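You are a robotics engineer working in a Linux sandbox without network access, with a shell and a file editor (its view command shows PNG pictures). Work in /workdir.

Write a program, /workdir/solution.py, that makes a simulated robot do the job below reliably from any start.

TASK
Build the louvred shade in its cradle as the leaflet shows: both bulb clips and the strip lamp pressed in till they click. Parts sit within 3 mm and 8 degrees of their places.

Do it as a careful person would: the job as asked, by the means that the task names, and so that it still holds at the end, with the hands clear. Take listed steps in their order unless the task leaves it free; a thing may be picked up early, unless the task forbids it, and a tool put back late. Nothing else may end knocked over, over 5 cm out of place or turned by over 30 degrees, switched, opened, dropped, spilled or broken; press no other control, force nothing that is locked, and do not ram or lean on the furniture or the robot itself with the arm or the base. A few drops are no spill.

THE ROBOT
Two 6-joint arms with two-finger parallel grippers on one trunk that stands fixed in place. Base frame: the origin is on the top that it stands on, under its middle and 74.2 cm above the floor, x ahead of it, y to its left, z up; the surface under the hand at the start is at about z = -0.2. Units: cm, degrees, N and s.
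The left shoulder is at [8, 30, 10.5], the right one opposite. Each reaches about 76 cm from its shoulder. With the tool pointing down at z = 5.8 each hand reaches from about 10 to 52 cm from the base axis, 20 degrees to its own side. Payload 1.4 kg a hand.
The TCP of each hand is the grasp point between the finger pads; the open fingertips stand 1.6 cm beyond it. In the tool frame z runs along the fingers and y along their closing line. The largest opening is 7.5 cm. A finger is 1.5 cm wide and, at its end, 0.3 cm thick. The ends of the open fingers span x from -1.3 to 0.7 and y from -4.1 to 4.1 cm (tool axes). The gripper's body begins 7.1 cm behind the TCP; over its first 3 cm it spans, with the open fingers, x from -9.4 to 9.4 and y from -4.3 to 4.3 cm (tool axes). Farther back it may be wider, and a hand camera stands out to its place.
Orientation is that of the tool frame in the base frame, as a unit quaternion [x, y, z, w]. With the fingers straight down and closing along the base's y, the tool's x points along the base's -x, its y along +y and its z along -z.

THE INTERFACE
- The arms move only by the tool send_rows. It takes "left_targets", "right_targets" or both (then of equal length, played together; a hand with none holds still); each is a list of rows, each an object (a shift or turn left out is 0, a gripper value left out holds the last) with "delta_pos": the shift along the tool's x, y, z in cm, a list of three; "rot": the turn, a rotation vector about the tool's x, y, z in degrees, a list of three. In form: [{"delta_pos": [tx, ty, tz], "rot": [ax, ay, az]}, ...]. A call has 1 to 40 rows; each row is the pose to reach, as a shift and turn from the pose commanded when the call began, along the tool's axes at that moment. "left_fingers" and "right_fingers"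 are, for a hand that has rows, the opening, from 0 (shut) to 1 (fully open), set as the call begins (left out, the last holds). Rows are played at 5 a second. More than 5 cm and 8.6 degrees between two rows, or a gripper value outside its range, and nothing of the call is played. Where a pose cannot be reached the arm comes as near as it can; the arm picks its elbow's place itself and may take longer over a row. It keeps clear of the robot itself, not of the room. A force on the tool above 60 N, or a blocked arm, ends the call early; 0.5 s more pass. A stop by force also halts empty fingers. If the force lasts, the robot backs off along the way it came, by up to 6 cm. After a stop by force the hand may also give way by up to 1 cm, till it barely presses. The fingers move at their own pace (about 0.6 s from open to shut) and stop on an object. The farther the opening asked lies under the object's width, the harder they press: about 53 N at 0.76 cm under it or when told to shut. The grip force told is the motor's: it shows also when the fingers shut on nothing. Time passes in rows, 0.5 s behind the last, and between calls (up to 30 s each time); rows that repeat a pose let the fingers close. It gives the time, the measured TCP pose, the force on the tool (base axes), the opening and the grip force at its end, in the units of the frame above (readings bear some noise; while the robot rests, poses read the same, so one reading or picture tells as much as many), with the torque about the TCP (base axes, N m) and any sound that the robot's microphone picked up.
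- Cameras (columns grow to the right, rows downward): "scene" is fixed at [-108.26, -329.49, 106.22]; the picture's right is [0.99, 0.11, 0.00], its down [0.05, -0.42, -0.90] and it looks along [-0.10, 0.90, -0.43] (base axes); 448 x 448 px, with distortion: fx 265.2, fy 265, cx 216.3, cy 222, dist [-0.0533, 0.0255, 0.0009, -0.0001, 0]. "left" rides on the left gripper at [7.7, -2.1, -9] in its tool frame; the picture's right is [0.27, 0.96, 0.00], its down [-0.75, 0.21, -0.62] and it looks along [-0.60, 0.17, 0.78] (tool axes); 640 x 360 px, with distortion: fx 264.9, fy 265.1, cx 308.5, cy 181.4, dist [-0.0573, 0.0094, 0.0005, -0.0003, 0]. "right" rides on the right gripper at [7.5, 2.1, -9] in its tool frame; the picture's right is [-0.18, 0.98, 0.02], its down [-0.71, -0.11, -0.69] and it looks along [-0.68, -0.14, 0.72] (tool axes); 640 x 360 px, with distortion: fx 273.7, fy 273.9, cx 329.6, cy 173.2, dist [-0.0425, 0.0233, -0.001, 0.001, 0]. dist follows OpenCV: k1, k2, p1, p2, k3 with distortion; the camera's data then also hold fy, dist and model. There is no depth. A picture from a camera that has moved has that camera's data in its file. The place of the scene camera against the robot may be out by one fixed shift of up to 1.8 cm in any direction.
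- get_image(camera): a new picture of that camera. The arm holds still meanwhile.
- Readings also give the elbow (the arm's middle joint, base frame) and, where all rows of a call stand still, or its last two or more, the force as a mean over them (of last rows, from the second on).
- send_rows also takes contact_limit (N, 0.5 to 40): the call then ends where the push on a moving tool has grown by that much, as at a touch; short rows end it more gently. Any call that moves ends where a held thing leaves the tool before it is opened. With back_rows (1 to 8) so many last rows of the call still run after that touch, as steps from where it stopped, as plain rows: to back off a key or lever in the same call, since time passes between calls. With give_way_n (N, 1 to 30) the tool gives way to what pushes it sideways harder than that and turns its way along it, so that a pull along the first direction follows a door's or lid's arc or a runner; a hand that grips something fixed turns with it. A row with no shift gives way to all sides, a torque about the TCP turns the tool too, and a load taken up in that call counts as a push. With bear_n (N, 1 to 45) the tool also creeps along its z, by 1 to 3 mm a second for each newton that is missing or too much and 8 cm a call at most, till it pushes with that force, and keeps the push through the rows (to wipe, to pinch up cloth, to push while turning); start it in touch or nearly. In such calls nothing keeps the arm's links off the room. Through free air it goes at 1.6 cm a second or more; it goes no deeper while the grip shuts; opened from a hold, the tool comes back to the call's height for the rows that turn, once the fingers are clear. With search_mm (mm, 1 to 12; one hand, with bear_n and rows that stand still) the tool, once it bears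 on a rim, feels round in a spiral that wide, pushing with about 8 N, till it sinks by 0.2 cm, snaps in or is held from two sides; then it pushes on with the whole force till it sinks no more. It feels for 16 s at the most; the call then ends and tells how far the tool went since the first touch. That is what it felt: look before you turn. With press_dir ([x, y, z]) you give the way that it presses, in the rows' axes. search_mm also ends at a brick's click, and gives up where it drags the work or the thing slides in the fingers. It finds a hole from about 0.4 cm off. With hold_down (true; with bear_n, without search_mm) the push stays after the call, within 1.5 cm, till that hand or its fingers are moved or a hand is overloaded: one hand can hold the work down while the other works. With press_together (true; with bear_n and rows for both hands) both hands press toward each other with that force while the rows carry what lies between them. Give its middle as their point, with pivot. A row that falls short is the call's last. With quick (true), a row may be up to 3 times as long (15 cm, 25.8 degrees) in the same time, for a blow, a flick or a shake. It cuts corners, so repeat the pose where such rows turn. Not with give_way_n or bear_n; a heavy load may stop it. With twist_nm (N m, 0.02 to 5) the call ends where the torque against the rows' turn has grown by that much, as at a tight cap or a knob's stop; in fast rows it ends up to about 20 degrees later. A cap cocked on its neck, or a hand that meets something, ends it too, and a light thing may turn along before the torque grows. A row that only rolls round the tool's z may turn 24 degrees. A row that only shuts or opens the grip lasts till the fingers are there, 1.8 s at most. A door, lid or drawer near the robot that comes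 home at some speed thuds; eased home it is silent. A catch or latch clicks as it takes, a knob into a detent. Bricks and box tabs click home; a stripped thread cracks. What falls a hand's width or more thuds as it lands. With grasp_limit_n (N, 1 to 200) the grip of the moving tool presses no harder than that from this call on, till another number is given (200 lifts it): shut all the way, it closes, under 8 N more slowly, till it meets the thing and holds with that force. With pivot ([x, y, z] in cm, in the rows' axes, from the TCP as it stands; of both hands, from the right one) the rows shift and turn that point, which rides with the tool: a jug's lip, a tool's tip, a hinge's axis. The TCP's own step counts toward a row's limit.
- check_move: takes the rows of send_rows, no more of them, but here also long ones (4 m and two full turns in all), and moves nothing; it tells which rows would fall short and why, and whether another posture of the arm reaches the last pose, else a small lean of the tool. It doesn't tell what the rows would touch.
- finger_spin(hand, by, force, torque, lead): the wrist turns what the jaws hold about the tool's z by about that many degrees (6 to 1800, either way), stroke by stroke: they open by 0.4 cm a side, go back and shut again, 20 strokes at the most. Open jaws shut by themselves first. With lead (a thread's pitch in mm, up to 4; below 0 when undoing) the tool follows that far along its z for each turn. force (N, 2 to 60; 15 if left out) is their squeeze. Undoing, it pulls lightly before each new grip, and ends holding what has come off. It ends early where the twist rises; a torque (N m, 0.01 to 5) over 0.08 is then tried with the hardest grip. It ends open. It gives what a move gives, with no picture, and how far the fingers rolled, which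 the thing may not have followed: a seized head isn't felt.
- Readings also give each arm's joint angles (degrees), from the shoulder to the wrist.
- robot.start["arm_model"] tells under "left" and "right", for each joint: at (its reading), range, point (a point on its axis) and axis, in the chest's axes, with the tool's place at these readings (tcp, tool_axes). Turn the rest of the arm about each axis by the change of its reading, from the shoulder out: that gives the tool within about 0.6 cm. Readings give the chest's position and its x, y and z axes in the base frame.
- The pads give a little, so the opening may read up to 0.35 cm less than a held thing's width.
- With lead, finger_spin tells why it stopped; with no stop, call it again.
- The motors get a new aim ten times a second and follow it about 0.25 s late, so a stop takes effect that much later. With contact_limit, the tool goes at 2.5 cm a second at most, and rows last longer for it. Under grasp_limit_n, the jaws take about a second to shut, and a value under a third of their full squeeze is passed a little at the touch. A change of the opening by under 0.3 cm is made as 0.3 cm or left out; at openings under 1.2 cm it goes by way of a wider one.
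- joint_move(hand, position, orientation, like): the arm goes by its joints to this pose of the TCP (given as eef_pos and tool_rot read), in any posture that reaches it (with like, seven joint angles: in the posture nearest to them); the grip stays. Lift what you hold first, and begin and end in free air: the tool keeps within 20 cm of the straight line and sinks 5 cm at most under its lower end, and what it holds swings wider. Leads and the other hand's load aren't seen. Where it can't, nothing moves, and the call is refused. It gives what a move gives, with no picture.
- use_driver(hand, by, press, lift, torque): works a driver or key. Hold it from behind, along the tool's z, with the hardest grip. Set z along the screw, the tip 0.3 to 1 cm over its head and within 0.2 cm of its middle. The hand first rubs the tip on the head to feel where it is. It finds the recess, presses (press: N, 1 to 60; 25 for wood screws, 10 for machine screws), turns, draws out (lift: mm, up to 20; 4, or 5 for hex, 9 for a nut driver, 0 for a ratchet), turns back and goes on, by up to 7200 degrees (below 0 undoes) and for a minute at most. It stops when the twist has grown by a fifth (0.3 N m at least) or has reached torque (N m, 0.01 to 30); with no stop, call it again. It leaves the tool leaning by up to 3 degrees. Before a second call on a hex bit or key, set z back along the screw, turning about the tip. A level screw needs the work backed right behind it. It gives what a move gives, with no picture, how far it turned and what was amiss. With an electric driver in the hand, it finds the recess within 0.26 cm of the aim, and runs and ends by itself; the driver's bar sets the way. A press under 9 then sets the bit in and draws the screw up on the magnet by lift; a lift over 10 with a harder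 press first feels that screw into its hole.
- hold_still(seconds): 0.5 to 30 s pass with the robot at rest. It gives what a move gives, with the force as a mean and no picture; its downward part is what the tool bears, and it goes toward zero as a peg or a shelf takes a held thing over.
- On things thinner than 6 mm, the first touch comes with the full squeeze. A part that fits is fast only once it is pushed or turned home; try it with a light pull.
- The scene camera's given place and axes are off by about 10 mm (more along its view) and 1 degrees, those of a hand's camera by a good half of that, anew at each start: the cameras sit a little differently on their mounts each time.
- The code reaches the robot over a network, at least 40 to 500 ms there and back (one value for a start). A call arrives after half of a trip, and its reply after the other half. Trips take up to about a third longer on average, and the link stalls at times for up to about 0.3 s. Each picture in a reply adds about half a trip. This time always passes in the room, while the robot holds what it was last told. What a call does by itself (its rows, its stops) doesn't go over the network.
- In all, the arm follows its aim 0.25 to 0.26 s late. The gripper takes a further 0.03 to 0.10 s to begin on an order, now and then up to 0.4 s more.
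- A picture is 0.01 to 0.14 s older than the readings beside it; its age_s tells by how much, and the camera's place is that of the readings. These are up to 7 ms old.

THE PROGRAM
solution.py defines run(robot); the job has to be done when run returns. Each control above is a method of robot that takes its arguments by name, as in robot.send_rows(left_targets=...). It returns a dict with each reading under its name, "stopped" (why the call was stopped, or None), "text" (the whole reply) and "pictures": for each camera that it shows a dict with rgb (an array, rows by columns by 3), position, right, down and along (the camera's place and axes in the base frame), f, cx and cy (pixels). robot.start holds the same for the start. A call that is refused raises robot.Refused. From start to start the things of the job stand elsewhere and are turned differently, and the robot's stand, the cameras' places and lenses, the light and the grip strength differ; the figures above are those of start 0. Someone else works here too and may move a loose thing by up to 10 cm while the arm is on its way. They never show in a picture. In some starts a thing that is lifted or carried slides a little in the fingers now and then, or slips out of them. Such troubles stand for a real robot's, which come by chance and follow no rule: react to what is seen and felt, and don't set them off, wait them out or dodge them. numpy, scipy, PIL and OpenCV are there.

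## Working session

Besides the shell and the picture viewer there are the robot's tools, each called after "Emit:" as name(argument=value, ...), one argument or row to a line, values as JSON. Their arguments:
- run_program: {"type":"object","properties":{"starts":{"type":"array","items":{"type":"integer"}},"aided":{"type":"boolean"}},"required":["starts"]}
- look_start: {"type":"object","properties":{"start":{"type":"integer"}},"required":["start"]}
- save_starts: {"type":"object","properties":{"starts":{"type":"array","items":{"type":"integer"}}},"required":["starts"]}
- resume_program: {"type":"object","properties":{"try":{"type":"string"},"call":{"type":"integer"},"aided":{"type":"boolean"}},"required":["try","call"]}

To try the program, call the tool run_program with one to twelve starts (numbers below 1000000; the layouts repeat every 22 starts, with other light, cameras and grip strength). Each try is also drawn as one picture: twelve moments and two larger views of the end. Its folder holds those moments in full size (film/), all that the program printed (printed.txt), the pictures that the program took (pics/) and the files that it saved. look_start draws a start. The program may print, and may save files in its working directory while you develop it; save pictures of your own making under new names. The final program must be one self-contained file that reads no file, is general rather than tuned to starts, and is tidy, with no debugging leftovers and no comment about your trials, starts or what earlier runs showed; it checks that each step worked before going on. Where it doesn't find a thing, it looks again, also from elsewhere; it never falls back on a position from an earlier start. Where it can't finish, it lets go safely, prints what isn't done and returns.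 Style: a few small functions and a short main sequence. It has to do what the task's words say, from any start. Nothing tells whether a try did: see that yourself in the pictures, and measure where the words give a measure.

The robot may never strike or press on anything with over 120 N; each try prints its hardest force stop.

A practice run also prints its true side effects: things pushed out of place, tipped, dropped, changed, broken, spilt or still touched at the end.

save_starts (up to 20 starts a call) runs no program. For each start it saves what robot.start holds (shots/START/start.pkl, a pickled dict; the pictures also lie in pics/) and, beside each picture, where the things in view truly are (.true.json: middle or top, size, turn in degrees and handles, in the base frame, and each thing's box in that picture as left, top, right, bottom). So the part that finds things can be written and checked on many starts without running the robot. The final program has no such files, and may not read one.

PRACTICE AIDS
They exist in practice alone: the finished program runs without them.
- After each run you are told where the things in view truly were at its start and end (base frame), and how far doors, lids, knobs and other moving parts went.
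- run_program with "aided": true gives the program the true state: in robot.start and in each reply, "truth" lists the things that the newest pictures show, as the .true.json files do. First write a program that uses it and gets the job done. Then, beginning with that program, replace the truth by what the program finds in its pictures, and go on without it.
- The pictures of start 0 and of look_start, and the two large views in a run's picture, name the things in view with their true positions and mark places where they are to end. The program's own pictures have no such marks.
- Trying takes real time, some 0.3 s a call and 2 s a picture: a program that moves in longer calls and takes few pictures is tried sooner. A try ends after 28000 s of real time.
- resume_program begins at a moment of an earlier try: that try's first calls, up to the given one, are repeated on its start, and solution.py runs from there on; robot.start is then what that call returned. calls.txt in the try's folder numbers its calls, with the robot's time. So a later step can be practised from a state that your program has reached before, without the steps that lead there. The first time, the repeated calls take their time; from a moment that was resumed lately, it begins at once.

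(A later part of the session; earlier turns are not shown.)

```bash
cd /workdir && cat src/i_find.py src/m_main.py src/k_plan.py
```

```text
# ---------------------------------------------------------------- finding things

DIRECTIONS, LEVEL = 12, 0.4
FOUND = 0.27    # the likeness from which a thing counts as seen
SEEN = 0.2    # the same, where it is expected
CERTAIN = 0.38    # and from which a search ends
# The doubt (shifts and turns) about a thing that lies flat, one that may not, and one that has fallen on others.
FLAT = np.array([0.4, 0.4, 0.01, 0.03, 0.03, 3])
LOOSE = np.array([0.4, 0.4, 0.15, 1.5, 1.5, 4])
TUMBLED = np.array([0.5, 0.5, 0.5, 6, 6, 4])
Edges = collections.namedtuple('Edges', 'rays ahead clear free lit')


def edges_of(world, view):
    """The picture's edges: rays to them and to a pixel along them, their clearness, and masks of what can be seen."""
    if not view.edges:
        gx, gy = (cv2.Sobel(view.colour, cv2.CV_16S, *d) for d in ((1, 0), (0, 1)))
        free = beside_hand(world, view, 5)
        v, u = np.nonzero(cv2.Canny(gx, gy, 16 * view.grain, 24 * view.grain, L2gradient=True) & free)
        slopes = np.stack([gx[v, u], gy[v, u]], -1) / 8
        slope = slopes[np.arange(len(u)), norm(slopes).argmax(1)]
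        uv = np.c_[u, v].astype(float)
        clear = norm(slope) ** 2 / (norm(slope) ** 2 + (3 * view.grain) ** 2)
        ahead = uv + unit(slope)[:, ::-1] * [1, -1]
        view.edges = Edges(view.rays(uv), view.rays(ahead), clear, free, free * view.light)
    return view.edges


class Chart:
    """The level edges that many views agree on, by height, direction and place above a patch of table."""

    def __init__(self, world, views, low, high, cell):
        self.low, self.cell, self.maps = np.array(low), cell, {}
        self.cells = tuple(np.ceil((np.array(high) - low) / cell).astype(int))
        self.cameras, columns = [], []
        for view in views:
            edges, C = edges_of(world, view), world.pose(view)
            a, b = edges.rays @ C[:3, :3].T, edges.ahead @ C[:3, :3].T
            steep = a[:, 2] < -0.35
            lean, run = -a[steep, :2] / a[steep, 2:], (a[:, :2] / a[:, 2:] - b[:, :2] / b[:, 2:])[steep]
            direction = np.round(np.arctan2(run[:, 1], run[:, 0]) * DIRECTIONS / np.pi) % DIRECTIONS
            weight = (edges.clear * a[:, 2] ** 2)[steep] * norm(run)
            columns.append(np.c_[np.tile(C[:3, 3], (len(lean), 1)), lean, direction, weight])
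            self.cameras.append((view, C))
        self.edges = np.vstack(columns).astype(np.float32)

    def cover(self, z):
        """How well each place at that height is seen."""
        coarse = np.array(self.cells) // 6 + 1
        xy = self.low + (np.moveaxis(np.indices(coarse), 0, -1) + 0.5) * self.cell * self.cells / coarse
        points, total = np.dstack([xy, np.full(coarse, z)]), 0
        for view, C in self.cameras:
            local = apply(inv(C), points)
            total += sample(view.edges.lit, view.pixels(local)) * view.shows(local) * ((C[2, 3] - z) / norm(local)) ** 2
        return cv2.resize(total.astype(np.float32), self.cells[::-1])

    def level(self, index):
        """For each direction, a map of the lines that run that way at one height."""
        if index not in self.maps:
            drop = self.edges[:, 2] - index * LEVEL
            at = np.round((self.edges[:, :2] + self.edges[:, 3:5] * drop[:, None] - self.low) / self.cell).astype(int)
            on = np.all((at >= 0) & (at < self.cells), 1)
            flat = np.ravel_multi_index((self.edges[on, 5].astype(int), *at[on].T), (DIRECTIONS, *self.cells))
            lines = np.bincount(flat, self.edges[on, 6] * drop[on] / self.cell, DIRECTIONS * np.prod(self.cells))
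            lines = lines.reshape(-1, *self.cells).astype(np.float32) / (self.cover(index * LEVEL) + 0.7)
            lines += 0.5 * (np.roll(lines, 1, 0) + np.roll(lines, -1, 0))
            ridges = [np.minimum(cv2.GaussianBlur(m, (0, 0), 0.8), 0.4) - cv2.GaussianBlur(m, (0, 0), 3) for m in lines]
            self.maps[index] = np.int8(np.clip(np.round(250 * np.array(ridges)), -127, 127))
        return self.maps[index]

    def scores(self, points, tangents):
        """How well edge points fit when shifted to each place."""
        at = np.round(points / [self.cell, self.cell, LEVEL]).astype(int)
        direction = np.round(np.arctan2(tangents[:, 1], tangents[:, 0]) * DIRECTIONS / np.pi).astype(int) % DIRECTIONS
        pad, (w, h) = abs(at[:, :2]).max(), self.cells
        total = np.zeros((w + 2 * pad, h + 2 * pad), np.int16)
        for (x, y, z), d in zip(at, direction):
            total[pad - x:pad - x + w, pad - y:pad - y + h] += self.level(z)[d]
        return total[pad:pad + w, pad:pad + h] / np.float32(90 * len(at))

    def search(self, shape, rests, scales):
        """The best fits of a shape that lies in one of the rests, as (pose, scale), best first."""
        best, which, tried = np.zeros(self.cells, np.float32), np.zeros(self.cells, int), []
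        for rest in rests:
            points, tangents = level_edges(shape, rest)
            if len(points) < 40:
                continue
            step = min(15, 130 * self.cell / norm(points[:, :2]).max())
            span = 180 if abs(rest[2, 2]) > 0.999 else 360
            for scale, yaw in itertools.product(scales, np.arange(0, span, step)):
                T = turn('z', yaw)
                score = self.scores(apply(T, points) * scale, apply(T, tangents))
                which[score > best] = len(tried)
                best = np.maximum(best, score)
                tried.append((T @ pose(rest[:3, 3] * scale, rest[:3, :3]), scale))
        peaks = np.argwhere((best == cv2.dilate(best, np.ones((7, 7)))) & (best > 0.04))
        peaks = peaks[np.argsort(-best[tuple(peaks.T)])[:400]]
        return [(shift(*(self.low + self.cell * peak)) @ tried[i][0], tried[i][1])
                for peak, i in zip(peaks, which[tuple(peaks.T)])]


def level_edges(shape, rest):
    """A sample of the level edge points of a lying shape, each as likely as it is to be seen from above."""
    seen = []
    for eye in apply(inv(rest), np.vstack([circle(0, 0, 33, 8, 3), circle(0, 0, 33, 20, 7)])):
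        i = shape.facing(eye)
        i = i[abs(shape.tangents[i] @ rest[2, :3]) < 0.45]
        seen.append(i[~shape.hides(eye, shape.points[i], -0.02)])
    i = np.sort(np.concatenate(seen))
    i = i[np.linspace(0, len(i) - 1, min(160, len(i) // 15)).astype(int)]
    return apply(rest, shape.points[i]), shape.tangents[i] @ rest[:3, :3].T


def perches(kind):
    """The tilted and raised poses in which a thing may come to lie on others."""
    for rest in kind.rests:
        steps = np.minimum(140 / np.ptp(apply(rest, kind.shape.corners), axis=0)[:2], 20)
        pitches, rolls = ([i * step for i in range(-3, 4) if abs(i * step) < 45] for step in steps)
        for pitch, roll, level in itertools.product(pitches, rolls, range(0, 18, 3)):
            yield shift(z=LEVEL * level) @ lying(kind.shape, turn('y', pitch) @ turn('x', roll) @ rest)


def unhidden(world, view, body, points):
    """Which of the body's points no other thing hides."""
    return world.in_sight(view, points, solids=[solid for solid in world.solids() if solid is not body])


def tint(world, views, body):
    """How warm (red against blue) the body's place looks, and how light against the rest of the pictures."""
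    shape, colours = body.shape, [np.zeros((0, 3))]
    blend = np.random.default_rng(0).dirichlet(np.full(len(shape.solids[0]), 0.3), 25)
    points = apply(world.pose(body), blend @ shape.solids[0] * world.size(body))
    for view in views:
        seen = points[unhidden(world, view, body, points)]
        if len(seen):
            colours.append(sample(view.rgb, view.pixels(apply(inv(world.pose(view)), seen))) / view.grey)
    colours = np.vstack(colours)
    if len(colours) < 8:
        return 0, 0
    return np.median((colours[:, 0] - colours[:, 2]) / (colours.sum(1) + 0.05)), np.percentile(colours.mean(1), 70)


def clashes(world, body):
    """Whether the body lies inside another, well inside a keep-off zone, or where another of its kind is."""
    skin, middle = apply(world.sized_pose(body), body.shape.skin), world.middle(body)
    for other in set(world.located()) - {body}:
        points = apply(np.linalg.inv(world.sized_pose(other)), middle[None] if other.kind is FEET else skin)
        if (other.shape.clearance(points, 0) < (-0.35 if len(other.shape.points) else -1.5)
                or other.kind is body.kind and norm(world.middle(other) - middle) < 1.5):
            return True
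    return middle[0] < -6


def best_views(world, views, body, count):
    """The views that show most of the body, near by and well lit."""
    points, worth = apply(world.sized_pose(body), body.shape.skin[::len(body.shape.skin) // 20]), {}
    for view in views:
        local = apply(inv(world.pose(view)), points)
        light = sample(view.light, view.pixels(local))
        worth[view] = np.mean(unhidden(world, view, body, points) * light) ** 2 / norm(local).mean()
    return sorted((view for view in views if worth[view]), key=worth.get)[-count:]


def likeness(world, views, body):
    """The support of the body's edges; nothing if its colour is wrong or it lies inside something."""
    kind, (warmth, lightness) = body.kind, tint(world, views, body)
    if (not kind.warmth[0] < warmth < kind.warmth[1] or not kind.lightness[0] < lightness < kind.lightness[1]
            or clashes(world, body)):
        return 0
    support = world.support(views, body)    # any straight edge suits a long thing's side, so its ends count more
    return (support + 2 * world.support(views, body, ends=True)) / 3 if body.shape.radius > 4 else support


def choose(world, body, views, guesses, spread, least, tries=8):
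    """Fits the body from each plausible guess (pose, scale). Keeps the best and gives its likeness, if over least."""
    start, results = world.save(), []
    for T, scale in guesses:
        world.restore(start)
        body.size = scale if body.size else None
        world.put(body, None, T, spread)
        near = not clashes(world, body) and best_views(world, views, body, 7)
        if near and likeness(world, near, body):
            world.fit(near, [body])
            results.append((likeness(world, near, body), world.save()))
            if len(results) == tries:
                break
    score, state = max(results, key=lambda r: r[0], default=(0, start))
    log_found(world, body, score, least, state)
    world.restore(state if score > least else start)
    return score * (score > least)


def laid_flat(world, body, T):
    """The pose in which the body would come to rest on the table from the pose T."""
    rest = max(body.kind.rests, key=lambda R: R[2, :3] @ T[2, :3])
    x, y, _ = apply(T, body.shape.middle * world.size(body))
    return shift(x, y) @ turn('z', untwist(T @ inv(rest))[5]) @ scaled(rest, world.size(body))


def lies_flat(world, body):
    off = untwist(inv(laid_flat(world, body, world.pose(body))) @ world.pose(body))
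    return body.kind is not LAMP and norm(off[:3]) < 0.35 and np.radians(norm(off[3:])) * body.shape.radius < 0.5


def is_hidden(world, view, body):
    return unhidden(world, view, body, apply(world.sized_pose(body), body.shape.skin)).mean() < 0.9 / body.shape.radius


def slides(body):
    """Shifts along the body's length, which only its ends give away."""
    return [pose(d * body.shape.axis) for d in (-0.8, 0.8, -1.6, 1.6, -2.4, 2.4) if body.shape.radius > 4]


def track(world, views, body, spreads, frame=None, beside=()):
    """Refits a body and those beside it to fresh views. Tells whether the body is seen.

    It is taken to have moved, by the small or the large spread or along its length, only if that fits clearly better.
    """
    start, results, (small, large) = world.save(), [], spreads
    showing = [view for view in views if not is_hidden(world, view, body)] or views[:1]
    guesses = [(0, np.eye(4), 0 * small, FINE), (0.04, np.eye(4), small, FINE), (0.08, np.eye(4), large, COARSE)]
    for doubt, slide, spread, blurs in guesses + [(0.1, slide, large, COARSE[1:]) for slide in slides(body)]:
        if len(results) >= len(guesses) and max(score for score, _ in results) > CERTAIN + 0.05:
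            break
        world.restore(start)
        world.move(body, slide)
        world.loosen(body, spread, frame)
        world.fit(views, [body, *beside] if results or body.parent not in SIDES else beside, blurs)
        support = np.mean([world.support([view], body) for view in showing])
        for view in views:
            world.adopt(view)
        results.append((support - doubt, world.save()))
    score, state = max(results, key=lambda r: r[0])
    world.restore(state if score > SEEN else results[0][1] if beside else start)
    log_view(world, views, body, beside, [r[0] for r in results], start)
    return score > SEEN


def run(robot):
    bench = Bench(robot)
    try:
        bench.survey()
        bench.make_room()
        for kind in (TROUGH, REFLECTOR, CLIP, LAMP, CHEEK, LOUVRE):
            bench.fit(kind)
        bench.inspect()
    except Exception as trouble:    # whatever it is, the hands still have to get clear
        print(f'Stopped, because {trouble}.')
        log(_tb.format_exc())
    bench.withdraw()
    bench.report()
# ---------------------------------------------------------------- choosing grips

# take: the tool's pose against the part before the fingers shut.
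Plan = collections.namedtuple('Plan', 'cost arm grip take opening goal')


def strain(arm, tools, rise, least):
    """The cost of holding the tool at poses, with the least room for the joints, and of lifting it by rise."""
    (q, _), (room, above) = arm.solve(np.array([tools, shift(z=rise) @ tools]))
    cost = 150 / np.maximum(np.minimum(room, above + 10), 6) + 3 * np.maximum(6 - room, 0) - np.minimum(above, 0)
    cost += 1.5 * np.maximum(q[:, 2] - 143, 0)    # a tightly folded arm may meet its own base
    cost += sum(20 * np.exp(-np.sum(((tools - T) / [0.6, 0.6, 0.6, 7]) ** 2, (1, 2))) for T in arm.snags)
    return np.where((room > least) & (above > -9), cost, np.inf)


def pick_room(space, T, width, slack):
    """The cost of the lack of room for taking something at the tool pose T, and the best opening."""
    path, room = space.arm.solve(np.array([shift(z=0.2) @ T, shift(z=0.8) @ T @ shift(z=-0.8), approach(T)]))
    costs = []
    for extra, risk in ((2, 0), (1.2, 3), (0.7, 12)):
        opening = min(width + extra, FULL_GAP)
        free = space.clearances(path, opening)[:5].min(1)
        fingers, rest = free[:2].min(), free[2:].min()
        cost = risk + 40 * max(0.4 - fingers, 0) + 15 * (ELBOW_ROOM - rest) + 150 * max(-fingers, 0)
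        costs.append((cost if min(fingers - 0.03, rest - 0.4) > -slack and room.min() > -12 else np.inf, opening))
        if fingers > 0.35 or rest <= 0.4 - slack:
            break
    return min(costs)


def place_room(space, T, width, slack):
    free = space.clearances(space.arm.solve(np.array([T, approach(T)]))[0], width + 0.2)
    fingers, rest = free[:2, 0].min(), free[2:5].min()
    cost = 150 * max(0.2 - fingers, 0) + 15 * (ELBOW_ROOM - rest)
    return cost if min(fingers + 0.06, rest - 0.4) > -slack else np.inf


def best_plan(arms, part, T, goals, rise, slack, held=None, effort=40):
    """The cheapest way to take the part at T and hold it at one of the goals, given as (cost, pose); or None.

    held is the plan by which the part is in a hand already; slack is by how much the fingers may brush things.
    """
    world, options, picks, best = arms[0].world, [], {}, None
    grips = [Grip(scaled(g.pose, world.scale), g.width * world.scale, g.cost) for g in part.kind.grips]
    if held:
        arms, grips = [held.arm], [held.grip._replace(pose=inv(T) @ held.arm.tool)]
        picks[held.arm, 0] = 0, held.opening
    holds, spaces = np.array([g.pose for g in grips]), {arm: Space(arm, but=part) for arm in arms}
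    fees, targets = map(np.array, zip(*goals))
    for arm in arms:
        outmost = np.vstack([HAND[0].corners, apply(world.mount(arm.side), CAMERA.corners)])
        taking = [0] if held else strain(arm, T @ holds, 3, -5 * (part.shape.radius < 8)) + [g.cost for g in grips]
        for i in np.nonzero(np.isfinite(taking) & ((T @ holds)[:, 2, 2] < -0.55))[0]:
            tools = targets @ holds[i]
            lean = np.degrees(np.arccos(np.clip(-tools[:, 2, 2], -1, 1)))
            js = np.nonzero((lean < 56) & ((tools[:, 2, :3] @ outmost.T).min(1) + tools[:, 2, 3] > 0.5))[0]
            swing = abs(arm.solve(tools[js])[0] - arm.solve(T @ holds[i])[0]).max(1)
            costs = taking[i] + strain(arm, tools[js], rise, 3) + lean[js] / 5 + swing / 30 + fees[js]
            options += [(cost, arm, i, j) for cost, j in zip(costs, js) if cost < np.inf]
    for cost, arm, i, j in sorted(options, key=lambda o: o[0]):
        if best and (cost > best.cost or effort < 0):
            break
        if (arm, i) not in picks:
            picks[arm, i] = pick_room(spaces[arm], T @ holds[i], grips[i].width, slack)
        cost += picks[arm, i][0]
        if cost < (best.cost if best else np.inf):
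            cost, effort = cost + place_room(spaces[arm], goals[j][1] @ holds[i], grips[i].width, slack), effort - 1
            if cost < (best.cost if best else np.inf):
                best = Plan(cost, arm, grips[i], inv(world.pose(part)) @ T @ holds[i], picks[arm, i][1], goals[j][1])
    return best


def meeting_places(part):
    """Poses, as (cost, pose), in which one hand can hold a plate out aslant to the other."""
    return [(abs(yaw) / 10, shift(x, 0, 19) @ turn('z', yaw + side) @ turn('y', 45) @ pose(-part.shape.middle) @ twin)
            for x in (22, 28) for side in (-90, 90) for yaw in (-30, 0, 30) for twin in part.kind.twins]


def free_spots(space, part, points):
    """Those of the points on the table that are near the part and leave room for it, as (cost, point)."""
    room = space.around(CLIP.shape, np.array([pose(p) for p in points]), 7)
    cost = 2 * (7 - room) + norm(points - space.arm.world.middle(part)) / 6
    return [(cost[i], points[i]) for i in np.argsort(cost)[:40] if room[i] > min(part.shape.radius, 5)]


def resting_places(arms, part, points, rests):
    """Poses, as (cost, pose), in which the part can be set down in one of the rests, given as (cost, pose)."""
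    space = Space(arms[0], but=part, alone=True)
    places = [(a + b, pose(point) @ turn('z', yaw) @ scaled(rest, space.arm.world.scale))
              for a, point in free_spots(space, part, points) for b, rest in rests for yaw in range(0, 360, 30)]
    if part.shape.radius < 5 or not places:
        return places
    room = space.around(part.shape, np.array([T for _, T in places]), 1)
    return [place for place, free in zip(places, room) if free >= 1]
```

```bash
cd /workdir && cat src/c_parts.py dev/x_drop.py dev/build.py; sed -n 244,262p src/l_job.py
```

```text
# ---------------------------------------------------------------- the kit at scale 1, and the robot's body

PIN_X, CHEEK_X, LOUVRE_XS = 11.0, 13.11, (-8, -4.8, -1.6, 1.6, 4.8, 8)
RIM, SLOT_FLOOR, PIN_TOP = 5.58, 4.37, 1.52


def trough_shape():
    """A floor with two pins, two bends, and two walls whose rims are slotted for the plates."""
    arc = [(np.sin(a), np.cos(a)) for a in np.radians(np.arange(0, 91, 18))]
    bend = [slab((-14, 14), [(1.85 + r * s, 2.35 - r * c) for s, c in pair for r in (2.35, 2.05)])
            for pair in zip(arc, arc[1:])]
    wall = (3.9, 4.2)
    teeth = [box(xs, wall, (SLOT_FLOOR, RIM))
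             for xs in ((-1.435, 1.435), (1.765, 4.635), (4.965, 7.835), (8.165, 12.645), (13.575, 14))]
    pin = np.vstack([circle(PIN_X, 0, z, r) for z, r in ((0.3, 0.29), (1.2, 0.29), (PIN_TOP, 0.17))])
    return Shape([box((-14, 14), (-1.85, 1.85), (0, 0.3)), *mirrored('xy', *teeth[1:]), *mirrored('x', pin),
                  *mirrored('y', *bend, box((-14, 14), wall, (2.35, SLOT_FLOOR)), teeth[0])])


def cradle_shape():
    """A board with four posts and two end stops."""
    post = slab((7.42, 9.59), [(4.31, 1.03), (5.59, 1.03), (5.59, 4.47), (4.59, 4.47), (4.31, 3.93)])
    stop = slab((-2.38, 2.38), [(14.12, 1.03), (15.2, 1.03), (15.2, 3.07), (14.4, 3.07), (14.12, 2.52)])
    return Shape([box((-15.2, 15.2), (-5.59, 5.59), (0, 1.03)), *mirrored('xy', post),
                  *mirrored('x', stop[:, [1, 0, 2]])],
                 [circle(x, y, 1.03, 0.315) for x in (-12.52, 0, 12.52) for y in (-4.6, 4.6)])


def plate(thickness, *halves):
    """An upright plate made of the given half outlines and their mirror images."""
    return Shape([np.vstack(mirrored('y', slab((-thickness / 2, thickness / 2), half))) for half in halves])


def finger_shape(direction):
    cuts = [box(xs, ys, [z]) * [1, direction, 1] for z, xs, ys in (
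        (1.35, (-0.58, 0.59), (-0.05, 0.28)), (-1.27, (-2.98, 0.6), (0.09, 0.75)),
        (-4.95, (-6.35, 0.6), (0.3, 2.29)), (-5, (-8.8, 0.6), (0.4, 2.3)), (-7.1, (-9.2, 0.6), (0.4, 2.5)))]
    return Shape([np.vstack(cuts[:2]), np.vstack(cuts[1:3])], plain=[np.vstack(cuts[2:])])


def pinches(point, axis, width, depth, tilts, cost=0):
    """Grips that close along an axis of a part, with the fingertips reaching depth beyond the point."""
    upright = {'x': turn('z', 90), 'y': np.eye(4), 'z': turn('z', 90) @ turn('x', 90)}[axis]
    return [Grip(pose(point) @ upright @ turn('y', 180 + tilt) @ turn('z', flip) @ shift(z=depth - FINGER_TIP),
                 width, cost + (abs(tilt) if len(tilts) < 12 else 0) / 3) for tilt in tilts for flip in (0, 180)]


def plate_grips(thickness, height, aside):
    """Grips by the faces, for fitting a plate, and by the edges, aside from the middle, for one that lies flat."""
    faces = [g for y in (0, -1.5, 1.5) for g in pinches((0, y, height - 1), 'x', thickness, 1, LEANING, 14 * abs(y))]
    edges = [g for y in (-aside, aside) for g in pinches((0, y, height / 2), 'z', height, thickness / 3, LEANING)]
    return faces + [g._replace(pose=turn('z', yaw) @ g.pose, cost=3 * g.cost) for g in edges for yaw in (0, 180)]


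Grip = collections.namedtuple('Grip', 'pose width cost')


class Kind:
    """A sort of thing: its shape and colour, how it may lie, how it is gripped, and turns that leave it the same."""

    def __init__(self, name, shape, warmth=(), lightness=(0, 9), rests=(), grips=(), rolls=(0,)):
        self.name, self.shape, self.warmth, self.lightness, self.grips = name, shape, warmth, lightness, grips
        self.rests = [lying(shape, T) for T in (np.eye(4), *rests)]
        self.twins = [turn('z', yaw) @ turn('x', roll) for yaw in (0, 180) for roll in rolls]


FINGER_TIP = 1.4
LEANING, ALL_ROUND = range(-40, 41, 10), range(-180, 180, 10)
ON_A_FACE = turn('y', 90), turn('y', -90)
NEUTRAL, WARM = (-0.09, 0.1), (0.05, 1)

TROUGH = Kind('trough', trough_shape(), WARM,
              grips=[g for y in (-4.05, 4.05) for g in pinches((0, y, RIM - 1), 'y', 0.3, 1.4, LEANING)])
REFLECTOR = Kind('reflector', Shape(
    [box((-12.4, 12.4), (-1.6, 1.6), (0, 0.1)),
     *mirrored('y', slab((-9.5, 9.5), [(1.6, 0), (2.49, 1.26), (2.39, 1.32), (1.53, 0.1)]))],
    mirrored('x', circle(PIN_X, 0, 0.1, 0.35))), NEUTRAL, (1.2, 9),
    grips=[g._replace(cost=g.cost + 3 * abs(x * np.sign(g.pose[0, 0]) - 6))
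           for x in (-6, 0, 6) for g in pinches((x, 0, 1.26), 'y', 4.98, 0.5, LEANING)])
CLIP = Kind('clip', Shape(
    [box((-0.88, 0.88), (-1.38, 1.38), (0, 1.32)), *mirrored('y', box((-0.88, 0.88), (0.7, 1.38), (1.32, 2.87)))],
    step=0.1), NEUTRAL, (0.1, 2.2), [turn('y', 90), turn('x', 90), turn('x', 180)],
    pinches((0, 0, 1.6), 'y', 2.76, 0.45, ALL_ROUND, 5) + pinches((0, 0, 1.6), 'y', 2.76, 0.7, (-10, 0, 10))
    + pinches((0, 0, 0.8), 'x', 1.76, 0.45, ALL_ROUND, 25)
    + [g for y in (-0.9, 0.9) for g in pinches((0, y, 1.43), 'z', 2.87, 0.45, ALL_ROUND, 30)])
LAMP = Kind('lamp', Shape([rod((-9.8, 0.8), (-9.43, 1.25), (9.43, 1.25), (9.8, 0.8)),
                           *mirrored('x', rod((9.8, 0.6), (11.57, 0.6)))]), NEUTRAL, (1.2, 9),
            [turn('y', 4), turn('y', 8)],
            [Grip(turn('x', roll) @ g.pose, g.width, g.cost + abs(roll) / 8) for roll in LEANING
             for x in (-3.5, 0, 3.5) for g in pinches((x, 0, 0), 'y', 2.5, 0.85 - abs(roll) / 90, LEANING, 7 * abs(x))],
            range(-50, 51, 10))
LAMP.rests.append(shift(z=2.2))
CHEEK = Kind('cheek', plate(0.78, [(4.68, 4.02), (4.68, 5.92), (4.05, 6.55)],
                            [(1.87, 0), (2.82, 0.25), (3.52, 0.95), (3.77, 1.9), (3.77, 4.02)]), WARM,
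             rests=ON_A_FACE, grips=plate_grips(0.78, 6.55, 1.6))
LOUVRE = Kind('louvre', plate(0.2, [(4.68, 0.42), (4.68, 2.58), (4.4, 2.86)], [(3.63, 0), (3.83, 0.42)]), WARM,
              rests=ON_A_FACE, grips=plate_grips(0.2, 2.86, 2.5))
CRADLE = Kind('cradle', cradle_shape(), WARM)
RACK = Kind('rack', Shape([box((-12, 12), (-4, 4), (0, 0.4)), *mirrored('y', box((-12, 12), (2.5, 3.5), (0.4, 1.6)))]))
RACK_SLOTS = {CHEEK: (-10.5, 10.5), LOUVRE: (-7.5, -4.5, -1.5, 1.5, 4.5, 7.5)}
FULL_RACK = Kind('rack', Shape(RACK.shape.solids + [solid + [x, 0, 0.41] for kind, xs in RACK_SLOTS.items()
                                                    for x in xs for solid in kind.shape.solids]), WARM)
PACKET = Kind('packet', Shape([box((-5, 5), (-2.4, 2.4), (0, 2.8))]), (-1, -0.13), rests=[turn('x', 90), turn('y', 90)])
# Things to keep off: the row of easels before the back wall, a side wall, the mast with the arms' feet, a parked arm.
EASEL = Kind('easel', Shape([], plain=[box((-90, 90), (19, 60), (0, 90))] + [
    slab(xs, [(0.3, 0), (19, 26), (60, 0)]) for xs in ((-90, -44), (-23.5, 23.5), (44, 90))]))
WALL = Kind('wall', Shape([], plain=[box((0, 40), (-90, 90), (0, 90))]))
FEET = Kind('feet', Shape([], plain=[
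    column(-1.75, 0, 7.3, 10), column(-1.75, 0, 6.3, 70),
    *mirrored('y', box((1.5, 11), (18.5, 41.5), (0, 2)), column(6, 30, 6, 16))]))
IDLE_ARM = Shape([], plain=[box((-16, 28), (-7.5, 7.5), (0, 45))])
HAND = {1: finger_shape(1), -1: finger_shape(-1),
        0: Shape([], plain=[box((-9.4, 0.6), (-5, 5), (-8.8, -6.3)), box((-8.5, -1.5), (-3, 3), (-20, -8.8))])}
WRIST_MOTOR = Shape([], plain=[box((-9.7, 3.5), (-3.5, 3.5), (-3.5, 10.8))])
CAMERA = Shape([], plain=[box((-1.4, 1.4), (-1.4, 1.4), (-2.4, 0.6))])


_play0, _DROPS, _RND = Arm.play, {}, None
def _playdrop(a, aims, gap=None):
    global _RND
    _RND = _RND or np.random.default_rng(int(abs(a.robot.start['left_eef_pos'][0]) * 1000 + a.robot.start['pictures']['left']['f'] * 100))
    p = a.held
    if p is not None and p.kind.name in DEV['drop'] and gap is None:
        k = _DROPS.setdefault(p, _RND.choice(3, p=DEV.get('odds', [0.3, 0.7, 0]))); _DROPS[p] -= 1
        if k == 0:
            path = np.vstack([along(x, y, 1) for x, y in zip([a.aim, *aims], aims)]); share = _RND.uniform(0.05, 0.4) if len(path) > 25 else _RND.uniform(0.6, 1); m = max(int(share * len(path)), 1)
            _play0(a, list(path[:m][::-1][::5][::-1])); _play0(a, [a.aim] * 3, a.gap + 0.7); log('DROP', p.kind.name, k, share, a.tool[:3, 3])
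            a.other.take_in(a.reply); log('  lies', [(t['centre'], t['yaw'], t['tilt']) for t in REC.truth if p.kind.name in t['name'] and norm(np.array(t['centre'][:2]) - a.tool[:2, 3]) < 12])
            raise Trouble('dropped on purpose')
    _play0(a, aims, gap)
Arm.play = _playdrop

_fr, _lt = Fitting.run, log_trouble
def log_trouble(t):
    _lt(t); DEV['left'] = DEV.get('left', 5) - 1
    if DEV['left'] < 0: raise KeyError('enough')
def _goon(f):
    DEV['left'] = DEV.get('each', 5)
    try: _fr(f)
    except KeyError:
        log('GIVEN UP')
        if f.part.parent in SIDES: raise
Fitting.run = _goon
"""build.py final | dev [k=v ...] [ck=runs/xxx:i]"""
import sys,glob,re,base64,os
os.chdir('/workdir')
src=''.join(open(f).read() for f in sorted(glob.glob('src/*.py')))
if sys.argv[1]=='final':
    src=''.join(l for l in src.splitlines(True) if not re.match(r'\s*log(_\w+)?[( ]',l))
else:
    DEV={}; extra=''
    for a in sys.argv[2:]:
        k,v=a.split('=')
        if k=='ck':
            r,i=v.split(':'); f=glob.glob(f'runs/{r}/ck{i}_*.pkl')[0]
            DEV.update({'from':int(i),'call':int(f.split('_')[-1][:-4]),'state':base64.b64encode(open(f,'rb').read()).decode()}); print('resume',r,DEV['call'])
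        elif k=='x': extra+='\n'+open(v).read()
        else: DEV[k]=eval(v)
    src="import os; os.environ['OPENBLAS_NUM_THREADS']='1'\n"+src+open('dev/rec.py').read()+f'DEV = {DEV!r}\n'+extra
compile(src,'solution.py','exec'); open('solution.py','w').write(src)
            if not self.persist():
                raise Trouble(f'the {self.part.kind.name} would not go in')
            self.bench.fitted.append(self)
        finally:
            if self.part.parent in SIDES:
                self.persist(aside=True)

    def persist(self, aside=False):
        """Tries again and again to fit the part, or only to move it aside. Tells whether it worked."""
        for arm in self.arms:
            arm.snags.clear()
        for _ in range(14):
            try:
                if self.advance(aside) or aside:
                    return True
            except (Trouble, self.bench.robot.Refused) as trouble:
                print(f'{self.part.kind.name}: {trouble}')
                log_trouble(trouble)
                self.recover()
```

```bash
cd /workdir && ls runs | tail -12; cat dev/l dev/p dev/v.py dev/t31.py dev/tr.py; cat dev/core.py
```

```text
028_start121
028_start122
028_start125
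028_start126
028_start127
028_start128
028_start73
029_start122
030_start122
030_start144
031_start113
031_start122
#!/bin/bash
# l run from to [grep -v pattern]
awk -v a=$2 -v b=$3 '$1>=a && $1<=b' /workdir/runs/$1/log.txt | grep -v "head pan" | grep -Ev "${4:-XXXX}" | uniq | head -${5:-60} | cut -c1-170 | sed 's/-0\.00/0/g; s/0\.00/0/g; s/-0\.0\b/0/g; s/\b0\.0\b/0/g; s/\b0\./\./g; s/ \[\]//; s/\[0 0 0 0 0 0\]/=/'
#!/bin/bash
# p run.. : compact summary of insertions
for r in "$@"; do echo "-- $r"; awk '/===/{printf "\n%s %s: ", $1,substr($4,1,4); k=0;c=0} / peck /{k++} / down /{gsub(/[][]|T\(|\)/,""); if(k<4) printf "p%d y%s/%s z%s/%s ", k,$4,$10,$5,$11} / check /{gsub(/[][]|T\(|\)/,""); if(c!=$1&&!($3=="trough"&&$1>300)) printf "| v%s %s (%s %s %s) T %s %s %s ", $4,$5,$7,$8,$9,$10,$11,$12; c=$1}' runs/$r/log.txt | sed 's/-\?0\.00/0/g; s/\b0\././g' | tail -n +${FROM:-2} | cut -c1-180; echo; done
"""v.py run n n n ... [z=1] [cols=3] [raw=1] [crop=x,y,w,h]"""
exec(open('/workdir/dev/core.py').read())
o=dict(z=1,cols=3,raw=0,crop=None); ims=[]; lab=[]
for a in sys.argv[1:]:
    if '=' in a: o[a.split('=')[0]]=eval(a.split('=')[1])
for a in sys.argv[1:]:
    if '=' in a: continue
    if '_' in a: R=Run(a); continue
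    n=int(a); z=o['z']
    if n in R.looks and not o['raw']:
        W,v,b,bs=R.look(n); im=overlay(W,v,[b]+bs,z)
    else: im=cv2.resize(bright(R.pic(n)['rgb']),None,fx=z,fy=z,interpolation=cv2.INTER_CUBIC if z>1 else cv2.INTER_AREA)
    im=im[::-1,::-1]
    if o['crop']: x,y,w,h=[int(c*z) for c in o['crop']]; im=im[y:y+h,x:x+w]
    ims.append(im); lab.append(n)
montage(ims,'/workdir/pics/m.png',o['cols'],1,lab,flip=False)
"""t31 RUN idx a b x y: seek a tumbled part in recorded views"""
exec(open('/workdir/dev/core.py').read())
run=sys.argv[1]; i,a,z=map(int,sys.argv[2:5]); x,y=map(float,sys.argv[5:7])
R=Run(run); b=R.ck(i); W=b.world; views=views_between(R,b,a,z); kind=SEATS[i].kind
part=R.look(max(n for n in R.looks if n<a))[2]; part=[p for p in b.parts if p.index[0]==part.index[0]][0]; part.home=None; t=time.time()
pts=np.array([x,y,0])+grid((-11,12),(-11,12),11/3)
f=b.find(part,views,b.chart(views,pts,kind),0.3,(),True); print(f,time.time()-t)
if f:
    print(untwist(W.pose(part))); nv=best_views(W,views,part,3); montage([overlay(W,v,[part],0.75) for v in nv],'/workdir/pics/m.png',3,1,[v.n for v in nv])
"""tr.py run from to name.."""
exec(open('/workdir/dev/core.py').read())
R=Run(sys.argv[1])
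for n in range(int(sys.argv[2]),int(sys.argv[3])+1):
    nm,kw,r=R.L[n-R.n0]
    if nm=='get_image': continue
    s='left' if any(k.startswith('left') for k in kw) or kw.get('hand')=='left' else 'right'
    print(n,s[0],r[s+'_eef_pos'],'gap',round(kw.get(s+'_fingers',np.nan)*7.5,2),r[s+'_finger_gap'],r[s+'_grip_force'],r[s+'_wrist_force'],*[f"{t['name'][-6:]}{t['centre']}y{t['yaw']:.0f}t{t['tilt']}" for t in r.get('truth') or [] if any(k in t['name'] for k in sys.argv[4:])])
import sys,pickle,time,glob,os,json; sys.path.insert(0,'/workdir/dev')
os.environ.setdefault('OPENBLAS_NUM_THREADS','1')
from show import *
for f in sorted(glob.glob('/workdir/src/*.py'))+['/workdir/dev/rec.py']: exec(compile(open(f).read(),f,'exec'))
DEV={}; Arm.post=None; Plan.__new__.__defaults__=(None,)
def stream(f):
    f=open(f,'rb'); L=[]
    while True:
        try: L.append(pickle.load(f))
        except Exception: return L
def readlog(run): return stream(f'{run}/log.pkl')
def getpic(run,L,n,side):
    p=dict(L[n][2]['pictures'][side]); k=sum(side in e[2]['pictures'] for e in L[n+1:]); fs=sorted(glob.glob(f'{run}/pics/*_{side}.png'),key=lambda f:int(os.path.basename(f).split('_')[0])); p['rgb']=cv2.imread(fs[-1-k])[...,::-1].copy(); return p
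class Run:
    def __init__(s,name):
        s.d=glob.glob(f'/workdir/runs/{name}*')[0] if not os.path.isdir(f'/workdir/runs/{name}') else f'/workdir/runs/{name}'; s.L=readlog(s.d); s.looks=dict(stream(s.d+'/looks.pkl'))
        m=__import__('re').search(r"'call': (\d+)",open(s.d+'/solution.py').read()); s.n0=int(m[1]) if m else 0
    def pic(s,n):
        side=list(s.L[n-s.n0][2]['pictures'])[0]; return getpic(s.d,s.L,n-s.n0,side)
    def look(s,n):
        W,side,pic,po,body,beside=loads(s.looks[n]); return W,View(side,s.pic(n),po),body,list(beside)
    def ck(s,i): return loads(open(glob.glob(f'{s.d}/ck{i}_*.pkl')[0],'rb').read())
def survey_of(name):
    R=Run(name); b=R.ck(0); views=[]
    for n,side,po,wob in pickle.load(open(R.d+'/survey.pkl','rb')):
        v=View(side,R.pic(n),po,b.arms[SIDES.index(side)].white); v.wobble=wob; v.n=n; views.append(v)
    th=[]
    for e in R.L[:n+1]:
        for t in e[2].get('truth') or []:
            if not any(t['name']==o['name'] and norm(np.array(t['centre'])-o['centre'])<.6 for o in th): th.append(t)
    return R,b,views,th
def crop_to(W,v,things,im,z,pad=25):
    uv=np.vstack([v.pixels(apply(inv(W.pose(v))@W.sized_pose(t),t.shape.corners)) for t in things]); lo=np.clip(uv.min(0)-pad,0,v.size-20)*z; hi=np.clip(uv.max(0)+pad,20,v.size)*z
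    return im[int(lo[1]):int(hi[1]),int(lo[0]):int(hi[0])]
def at_look(name,n):
    """(run, bench, fitting) as they were after the look n"""
    R=Run(name); i=max(int(f.split('/ck')[1].split('_')[0]) for f in glob.glob(R.d+'/ck*') if int(f.split('_')[-1][:-4])<n); b=R.ck(i)
    W,v,body,_=R.look(n); w=b.world; mp=dict(zip(W.bodies,w.bodies)); x,P,st=W.save(); w.restore((x,P,[(mp.get(p,p),h,s) for p,h,s in st])); w.note(W.postures)
    for a in b.arms: a.reading,a.torque,a.gap=W.postures[a.side]
    f=Fitting(b,b.parts[i],SEATS[i]); a=b.arms[SIDES.index(v.side)]; f.plan=Plan(0,a,min(f.part.kind.grips,key=lambda g:abs(g.width*w.scale-a.gap))._replace(width=a.gap),None,4,None); f.view=v
    return R,b,f
def views_between(R,b,a,z):
    """all views taken between two calls, with postures rebuilt from the control log"""
    C=stream(R.d+'/ctl.pkl'); out=[]
    for n in range(a,z+1):
        if R.L[n][0]!='get_image': continue
        po={}
        for arm in b.arms:
            c=[c for c in C if c['side']==arm.side and c['n']<n][-1]
            po[arm.side]=(c['r'],c['w']-STIFFNESS*(c['aims'][-1]-c['r']),R.L[c['n']][2][arm.side+'_finger_gap'])
        side=R.L[n][1]['camera']; v=View(side,R.pic(n),po,b.arms[SIDES.index(side)].white); v.n=n; out.append(v)
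    return out
def tile(im,w=380,h=300):
    s=min(w/im.shape[1],h/im.shape[0]); im=cv2.resize(im,None,fx=s,fy=s,interpolation=cv2.INTER_AREA); c=np.zeros((h,w,3),np.uint8); c[:im.shape[0],:im.shape[1]]=im[:h,:w]; return c
class Replay:
    """a robot that gives the recorded replies"""
    class Refused(Exception): pass
    def __init__(s,name): s.d='/workdir/runs/'+name; s.L=readlog(s.d); s.n=0; s.start=s.reply(0)
    def reply(s,n):
        r=dict(s.L[n][2])
        if s.L[n][0] in('start','get_image'): r['pictures']={k:getpic(s.d,s.L,n,k) for k in r['pictures'] if k in SIDES}
        return r
    def __getattr__(s,name):
        if name.startswith('__'): raise AttributeError(name)
        def call(**kw):
            s.n+=1; assert s.L[s.n][0]==name,(s.n,name,s.L[s.n][0]); return s.reply(s.n)
        return call
def first_views(name):
    Arm.look,Arm.play=_look,_play
    b=Bench(Replay(name)); return b,b.look_round()
```

```bash
cd /workdir && dev/l 031_start113 60 900 "in hand|lined|peck|load|down" 110
```

```text
66 find cradle .63 .27 [32.37 -6.32 2.34]
66 cradle [32.40 -6.26 0 0 0 -88.4] .99 [-2.44 15.29 0 0 0 0]
66 scan 1 [.17 2.29 5.13]
69 find rack .41 .27 [36.59 -30.08 3.45]
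69 find cheek .58 .38 [26.11 -30.44 3.62]
69 find cheek .61 .38 [47.07 -29.76 3.59]
69 find louvre .49 .38 [29.04 -30.22 1.85]
69 find louvre .45 .38 [32.18 -30.16 1.79]
69 find louvre .47 .38 [35.18 -30.09 1.74]
69 find louvre .50 .38 [38.00 -30.01 1.73]
69 find louvre .54 .38 [41.16 -29.93 1.77]
69 find louvre .51 .38 [43.99 -29.84 1.73]
69 find trough .38 .27 [24.82 29.60 2.68]
69 find reflector .73 .27 [20.27 -6.04 .68]
69 find lamp .58 .27 [43.86 -2.93 1.94]
69 find packet .71 .27 [22.43 -42.41 1.29]
69 find clip .53 .27 [35.08 -39.91 .78]
69 find clip .50 .27 [23.16 -21.86 .83]
69 gauge [0 0 .50]
69 lag [.38, .21, .24, .66, .84, .75] [.19 -.03 0]
69 lag [.36, .25, .32, .7, .73, .85] [.20 -.04 0]
69 hemmed reflector 27.10 False
69 hemmed clip 29.40 False
69 hemmed lamp 16.19 False
69 === 0 trough cpu 53
69 plan 0 left 19.91 19.91 2.30 [32.42 -6.22 1.04 0 0 91.6] cpu 53
72   view trough [.42 .38 .34] .32
72 seen [-.03 -.01 .01 0 0 0]
74   view trough [.43 .40 .36]
76 grip [-.07 -.05 -.10 .1 0 -.1] .28 .30
78   view trough [.13 .43 .39] .37
81   view trough [.41 .39 .35] .34 [.41 .71] [.41 .65]
85   view trough [.42 .39 .35] .34 [.42 .76] [.40 .65]
94 check trough 2 [.40 .23] [.11 .01 .10] T[33.2, -5.7, 3.9] 92.0 0
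94 === 5 cheek cpu 56
94 plan 0 right 17.56 17.56 2.78 [32.79 -19.13 1.50 .1 -.2 91.7] cpu 56
98   view cheek [.69 .65 .61]
98 seen [0 -.01 -.01 .2 0 0]
100   view cheek [.72 .72 .68]
102 grip [.03 -.02 .04 0 .1 -.1] .71 .78
104 DROP cheek 0 .97 [47.00 -29.65 10.20]
104   lies [([48.1, -29.3, 3.6], 2.0, 0)]
104 TROUBLE dropped on purpose
107 scan 7 [2.41 2.75 4.20]
122 find cheek .54 .38 [47.01 -29.73 3.58]
122 plan 0 right 18.46 18.46 2.78 [32.79 -19.12 1.49 .2 .1 -88.3] cpu 61
124   view cheek [.68 .64 .60]
124 seen [-.03 .02 0 0 0 0]
126   view cheek [.62 .58 .54]
128 grip [-.04 .11 .14 -.5 -.1 .1] .72 .78
130   view cheek [.54 .61 .49]
133   view cheek [.46 .58 .52] [.53 .53 .58] [.72 .23 .50]
137   view cheek [.45 .48 .43] [.59 .53 .59] [.42 .24 .51]
147 check cheek 2 [.61 .43] [-.09 .04 .02] T(-.07 .10 .07 y0 t0)
147 === 6 cheek cpu 62
147 plan 0 right 26.41 26.41 2.78 [32.10 6.77 1.59 .4 0 91.2] cpu 62
149   view cheek [.59 .58 .55]
149 seen [-.02 -.02 -.03 -.1 .2 0]
151   view cheek [.67 .64 .54]
153 grip [.02 -.08 -.05 .2 .2 -.4] .72 .78
155   view cheek [.49 .51 .53]
157 DROP cheek 0 .23 [30.64 -25.40 15.00]
157   lies [([32.4, -29.1, 3.6], 3.0, 90), ([33.6, -18.9, 4.8], -88.0, 0)]
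157 TROUBLE dropped on purpose
160 scan 7 [2.16 2.68 3.86]
175 find cheek .12 .38 [39.48 -36.68 2.88]
175 find cheek .55 .38 [31.32 -29.38 3.55]
175 plan 1 right 25.65 74.86 7.50 [22.00 -2.32 16.68 -35.2 -35.2 -84.9] cpu 114
177   view cheek [.59 .57 .53]
177 seen [-.03 .04 .01 0 .1 0]
179   view cheek [.54 .51 .47]
181 grip [.01 .11 .04 -.1 0 -.1] 6.48 6.51
183   view cheek [.28 .59 .57]
183 plan 1 right 16.97 66.32 7.50 [22.00 -2.32 16.68 -35.2 -35.2 -84.9] cpu 114
185   view cheek [.72 .71 .67]
185 over [38.39 -5.51 107.66 45.2 -34.0 48.9] [-43.88 -19.92 116.45 43.1 22.2 -56.5] 49.72 1.65 -1.56
187   view cheek [-.02 .41 .05] .17
187 seen [-.07 -.06 .18 .6 -.6 .3]
189   view cheek [.20 .39 .15] .09
192 grip [-.15 .13 -.52 -.7 -.8 -.3] 0 .78
197 TROUBLE the fingers missed it
197 plan 1 right 18.72 79.97 7.50 [26.84 -2.01 16.68 -46.7 -27.0 -112.7] cpu 115
199   view cheek [.31 .65 .60]
199 over [37.43 -11.69 115.26 34.1 -15.4 73.9] [-31.14 11.79 85.46 67.8 44.4 -11.7] 62.16 1.69 -1.56
201   view cheek [-.13 .51 -.05]
201 seen [-.12 -.13 .12 .3 -.2 .4]
203   view cheek [.50 .49 .03]
205 grip [.02 -.07 -.03 -.2 -.1 -.2] .71 .77
213   view cheek [.08 .38 .36] .34 [.42 .44 .56] [.53 .37 .62]
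217   view cheek [.40 .39 .36] .34 [.44 .29 .57] [.36 .36 .67]
228 check cheek 2 [.47 .33] [-.03 .05 .12] T(-.02 -.03 .03 y0 t0)
228 scan 4 [2.03 2.60 3.54]
238 check cheek 4 [.69 .48] [-.01 .03 .02] T(-.02 -.02 .03 y0 t0)
238 === 7 louvre cpu 120
238 plan 0 right 12.72 12.72 2.20 [32.54 -14.18 5.04 .1 .2 91.8] cpu 120
240   view louvre [.51 .47 .44]
240 seen [-.01 -.02 -.02 .3 .2 -.1]
242   view louvre [.51 .48 .47]
244 grip [.03 .04 .02 -.4 -.1 0] .11 .20
246 DROP louvre 0 .70 [35.23 -30.16 4.84]
246   lies [([30.1, -29.9, 1.7], 2.0, 3), ([33.1, -29.9, 1.7], 2.0, 0), ([36.1, -29.6, 1.7], 2.0, 5), ([39.1, -29.6, 1.7], 2.0, 3), ([42.2, -29.5, 1.7], 2.0, 3), ([45.0, 
246 TROUBLE dropped on purpose
249 scan 7 [2.27 3.28 4.10]
264 find louvre .45 .38 [47.87 -43.22 -.02]
264 plan 2 right 55.95 101.83 4.84 [10.91 12.57 .10 69.3 69.3 -69.3] cpu 125
266   view louvre [.38 .34 .30] .28
266 seen [-.02 .12 0 0 0 0]
268   view louvre [.37 .33 .29] .27
271 grip [.01 -.15 -.27 .2 0 .2] 0 2.84
271 TROUBLE the fingers missed it
```

```bash
cd /workdir && python dev/v.py 031_start113 266 268 187 189 cols=2 z=1 && python - <<'E'
import cv2,numpy as np
a=cv2.imread('/workdir/pics/m.png'); print(a.shape)
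E
dev/l 031_start113 271 900 "in hand|lined|peck|load|down|view|seen|scan" 70
```

```text
(720, 1280, 3)
271 grip [.01 -.15 -.27 .2 0 .2] 0 2.84
271 TROUBLE the fingers missed it
289 find louvre .46 .38 [47.84 -43.22 .15]
289 plan 2 right 56.63 101.35 4.84 [10.91 9.73 .10 -69.3 69.3 69.3] cpu 131
296 grip [-.15 .11 -.30 -.1 -.1 -.3] 0 2.84
296 TROUBLE the fingers missed it
330 find louvre .46 .27 [34.86 -29.82 1.59]
330 plan 0 right 18.76 18.76 2.20 [32.54 -14.14 5.04 .1 .1 91.8] cpu 137
336 grip [.03 -.26 -.10 .7 .1 0] .12 .20
356 check louvre 2 [.64 .44] [-.01 -.01 .03] T(-.04 0 0 y0 t0)
356 === 8 louvre cpu 140
356 plan 0 right 12.11 12.11 2.20 [32.51 -10.93 5.04 .3 -.1 91.6] cpu 140
362 grip [.09 .11 -.02 -.2 .1 -.4] .11 .20
366 DROP louvre 0 .28 [31.00 -27.19 13.06]
366   lies [([33.5, -23.5, 0], -84.0, 90), ([33.1, -30.3, 1.7], 2.0, 7), ([39.2, -29.6, 1.7], 2.0, 4), ([42.2, -29.5, 1.7], 2.0, 3)]
366 TROUBLE dropped on purpose
384 find louvre .86 .38 [32.45 -23.71 .14]
384 TROUBLE there is no way to move it
399 find louvre .83 .38 [32.48 -23.71 .09]
399 plan 2 right 148.87 212.29 3.54 [21.32 17.48 .10 127.3 0 127.3] cpu 152
406 grip [.06 .02 -.48 -.3 .3 .2] 2.78 2.84
408 plan 2 right 16.46 79.88 3.54 [21.32 17.48 .10 127.3 0 127.3] cpu 153
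416 plan 1 left 48.99 63.46 4.84 [22.51 .88 17.99 23.5 -40.7 56.8] cpu 153
425 grip [-.08 -.07 -.31 0 -.1 -.3] 2.78 2.84
427 plan 1 left 14.81 37.83 4.84 [22.00 1.01 17.99 35.2 -35.2 84.9] cpu 154
429 over [-35.85 -4.11 105.88 46.9 35.6 -47.0] [56.08 -26.33 126.56 27.7 4.3 66.0] 22.98 -2.57 .20
436 grip [-.50 -.33 -.36 .8 -.5 .3] 0 .20
441 TROUBLE the fingers missed it
441 plan 1 left 19.04 42.51 4.84 [27.49 .88 17.99 46.7 -27.0 112.7] cpu 154
443 over [-34.45 -11.64 114.72 34.2 18.7 -72.8] [34.73 -4.63 108.65 34.8 -34.7 30.6] 23.44 -2.62 .20
449 grip [-.07 -.03 .17 -.1 -.2 0] .12 .20
478 check louvre 2 [.51 .26] [-.06 .05 -.01] T(-.02 -.04 0 y0 t0)
478 === 9 louvre cpu 156
478 plan 0 right 13.16 13.16 2.20 [32.42 -7.83 5.06 .2 -.3 91.4] cpu 156
485 grip [.04 .22 -.15 -.5 .4 .2] .11 .20
489 DROP louvre 0 .37 [34.33 -25.32 14.96]
489   lies [([34.6, -26.4, 1.6], -88.0, 91), ([33.5, -13.8, 6.4], -88.0, 0), ([39.2, -29.6, 1.7], 2.0, 5), ([42.2, -29.5, 1.7], 2.0, 3), ([45.0, -29.4, 1.7], 2.0, 3)]
489 TROUBLE dropped on purpose
507 find louvre .35 .38 [44.47 -41.12 .01]
507 find louvre .73 .38 [33.49 -26.65 1.62]
507 plan 2 right 40.71 85.95 4.84 [10.91 9.73 .10 -69.3 69.3 69.3] cpu 193
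514 grip [-.08 .01 -.01 .3 0 .3] 2.80 2.84
516 plan 2 right 43.42 88.67 4.84 [10.91 9.73 .10 -69.3 69.3 69.3] cpu 194
524 plan 1 left 28.86 45.30 4.84 [21.49 .88 17.99 23.5 40.7 -56.8] cpu 194
533 grip [.08 -.13 -.31 .3 .4 .2] 2.78 2.84
535 plan 1 left 19.90 36.35 4.84 [21.49 .88 17.99 23.5 40.7 -56.8] cpu 195
537 over [-79.43 -21.09 119.86 36.3 -13.4 74.9] [39.43 3.52 94.27 62.3 -40.0 20.9] 17.19 -2.37 -.07
543 grip [-.10 .03 -.05 -.3 -.1 .1] .11 .20
568 check louvre 2 [.44 .31] [.04 .11 .07] T(0 .05 -.02 y0 t0)
577 check louvre 4 [.54 .38] [.02 .02 .03] T(.01 .05 -.02 y0 t0)
577 === 10 louvre cpu 198
577 plan 0 right 13.79 13.79 2.20 [32.29 -4.57 5.03 .1 -.4 91.6] cpu 198
583 grip [0 .15 .06 -.4 .2 .1] .12 .20
587 DROP louvre 0 .11 [44.46 -29.90 10.80]
587   lies [([39.2, -29.6, 1.7], 2.0, 5), ([42.2, -29.5, 1.7], 2.0, 3), ([47.8, -29.5, 1.6], 74.0, 90)]
587 TROUBLE dropped on purpose
605 find louvre .46 .38 [48.15 -43.25 -.08]
605 plan 2 right 56.71 103.78 4.84 [10.91 9.73 .10 -69.3 69.3 69.3] cpu 205
612 grip [-.15 -.18 -.34 .4 .5 0] 0 2.84
612 TROUBLE the fingers missed it
632 find louvre .49 .38 [48.26 -43.29 .11]
632 plan 2 right 61.56 119.14 4.84 [10.91 12.57 .10 69.3 69.3 -69.3] cpu 211
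639 grip [.01 .20 -.30 -.5 -.1 -.2] 0 2.84
639 TROUBLE the fingers missed it
673 find louvre .43 .27 [48.11 -43.18 0]
673 plan 2 right 75.61 132.64 4.84 [12.23 8.86 .10 110.4 29.6 -110.4] cpu 218
680 grip [-.11 -.06 -.41 .2 -.1 -.3] 0 2.84
680 TROUBLE the fingers missed it
698 find louvre .43 .38 [48.15 -44.17 .12]
698 plan 2 right 80.12 126.96 4.84 [10.91 9.73 .10 -69.3 69.3 69.3] cpu 224
```

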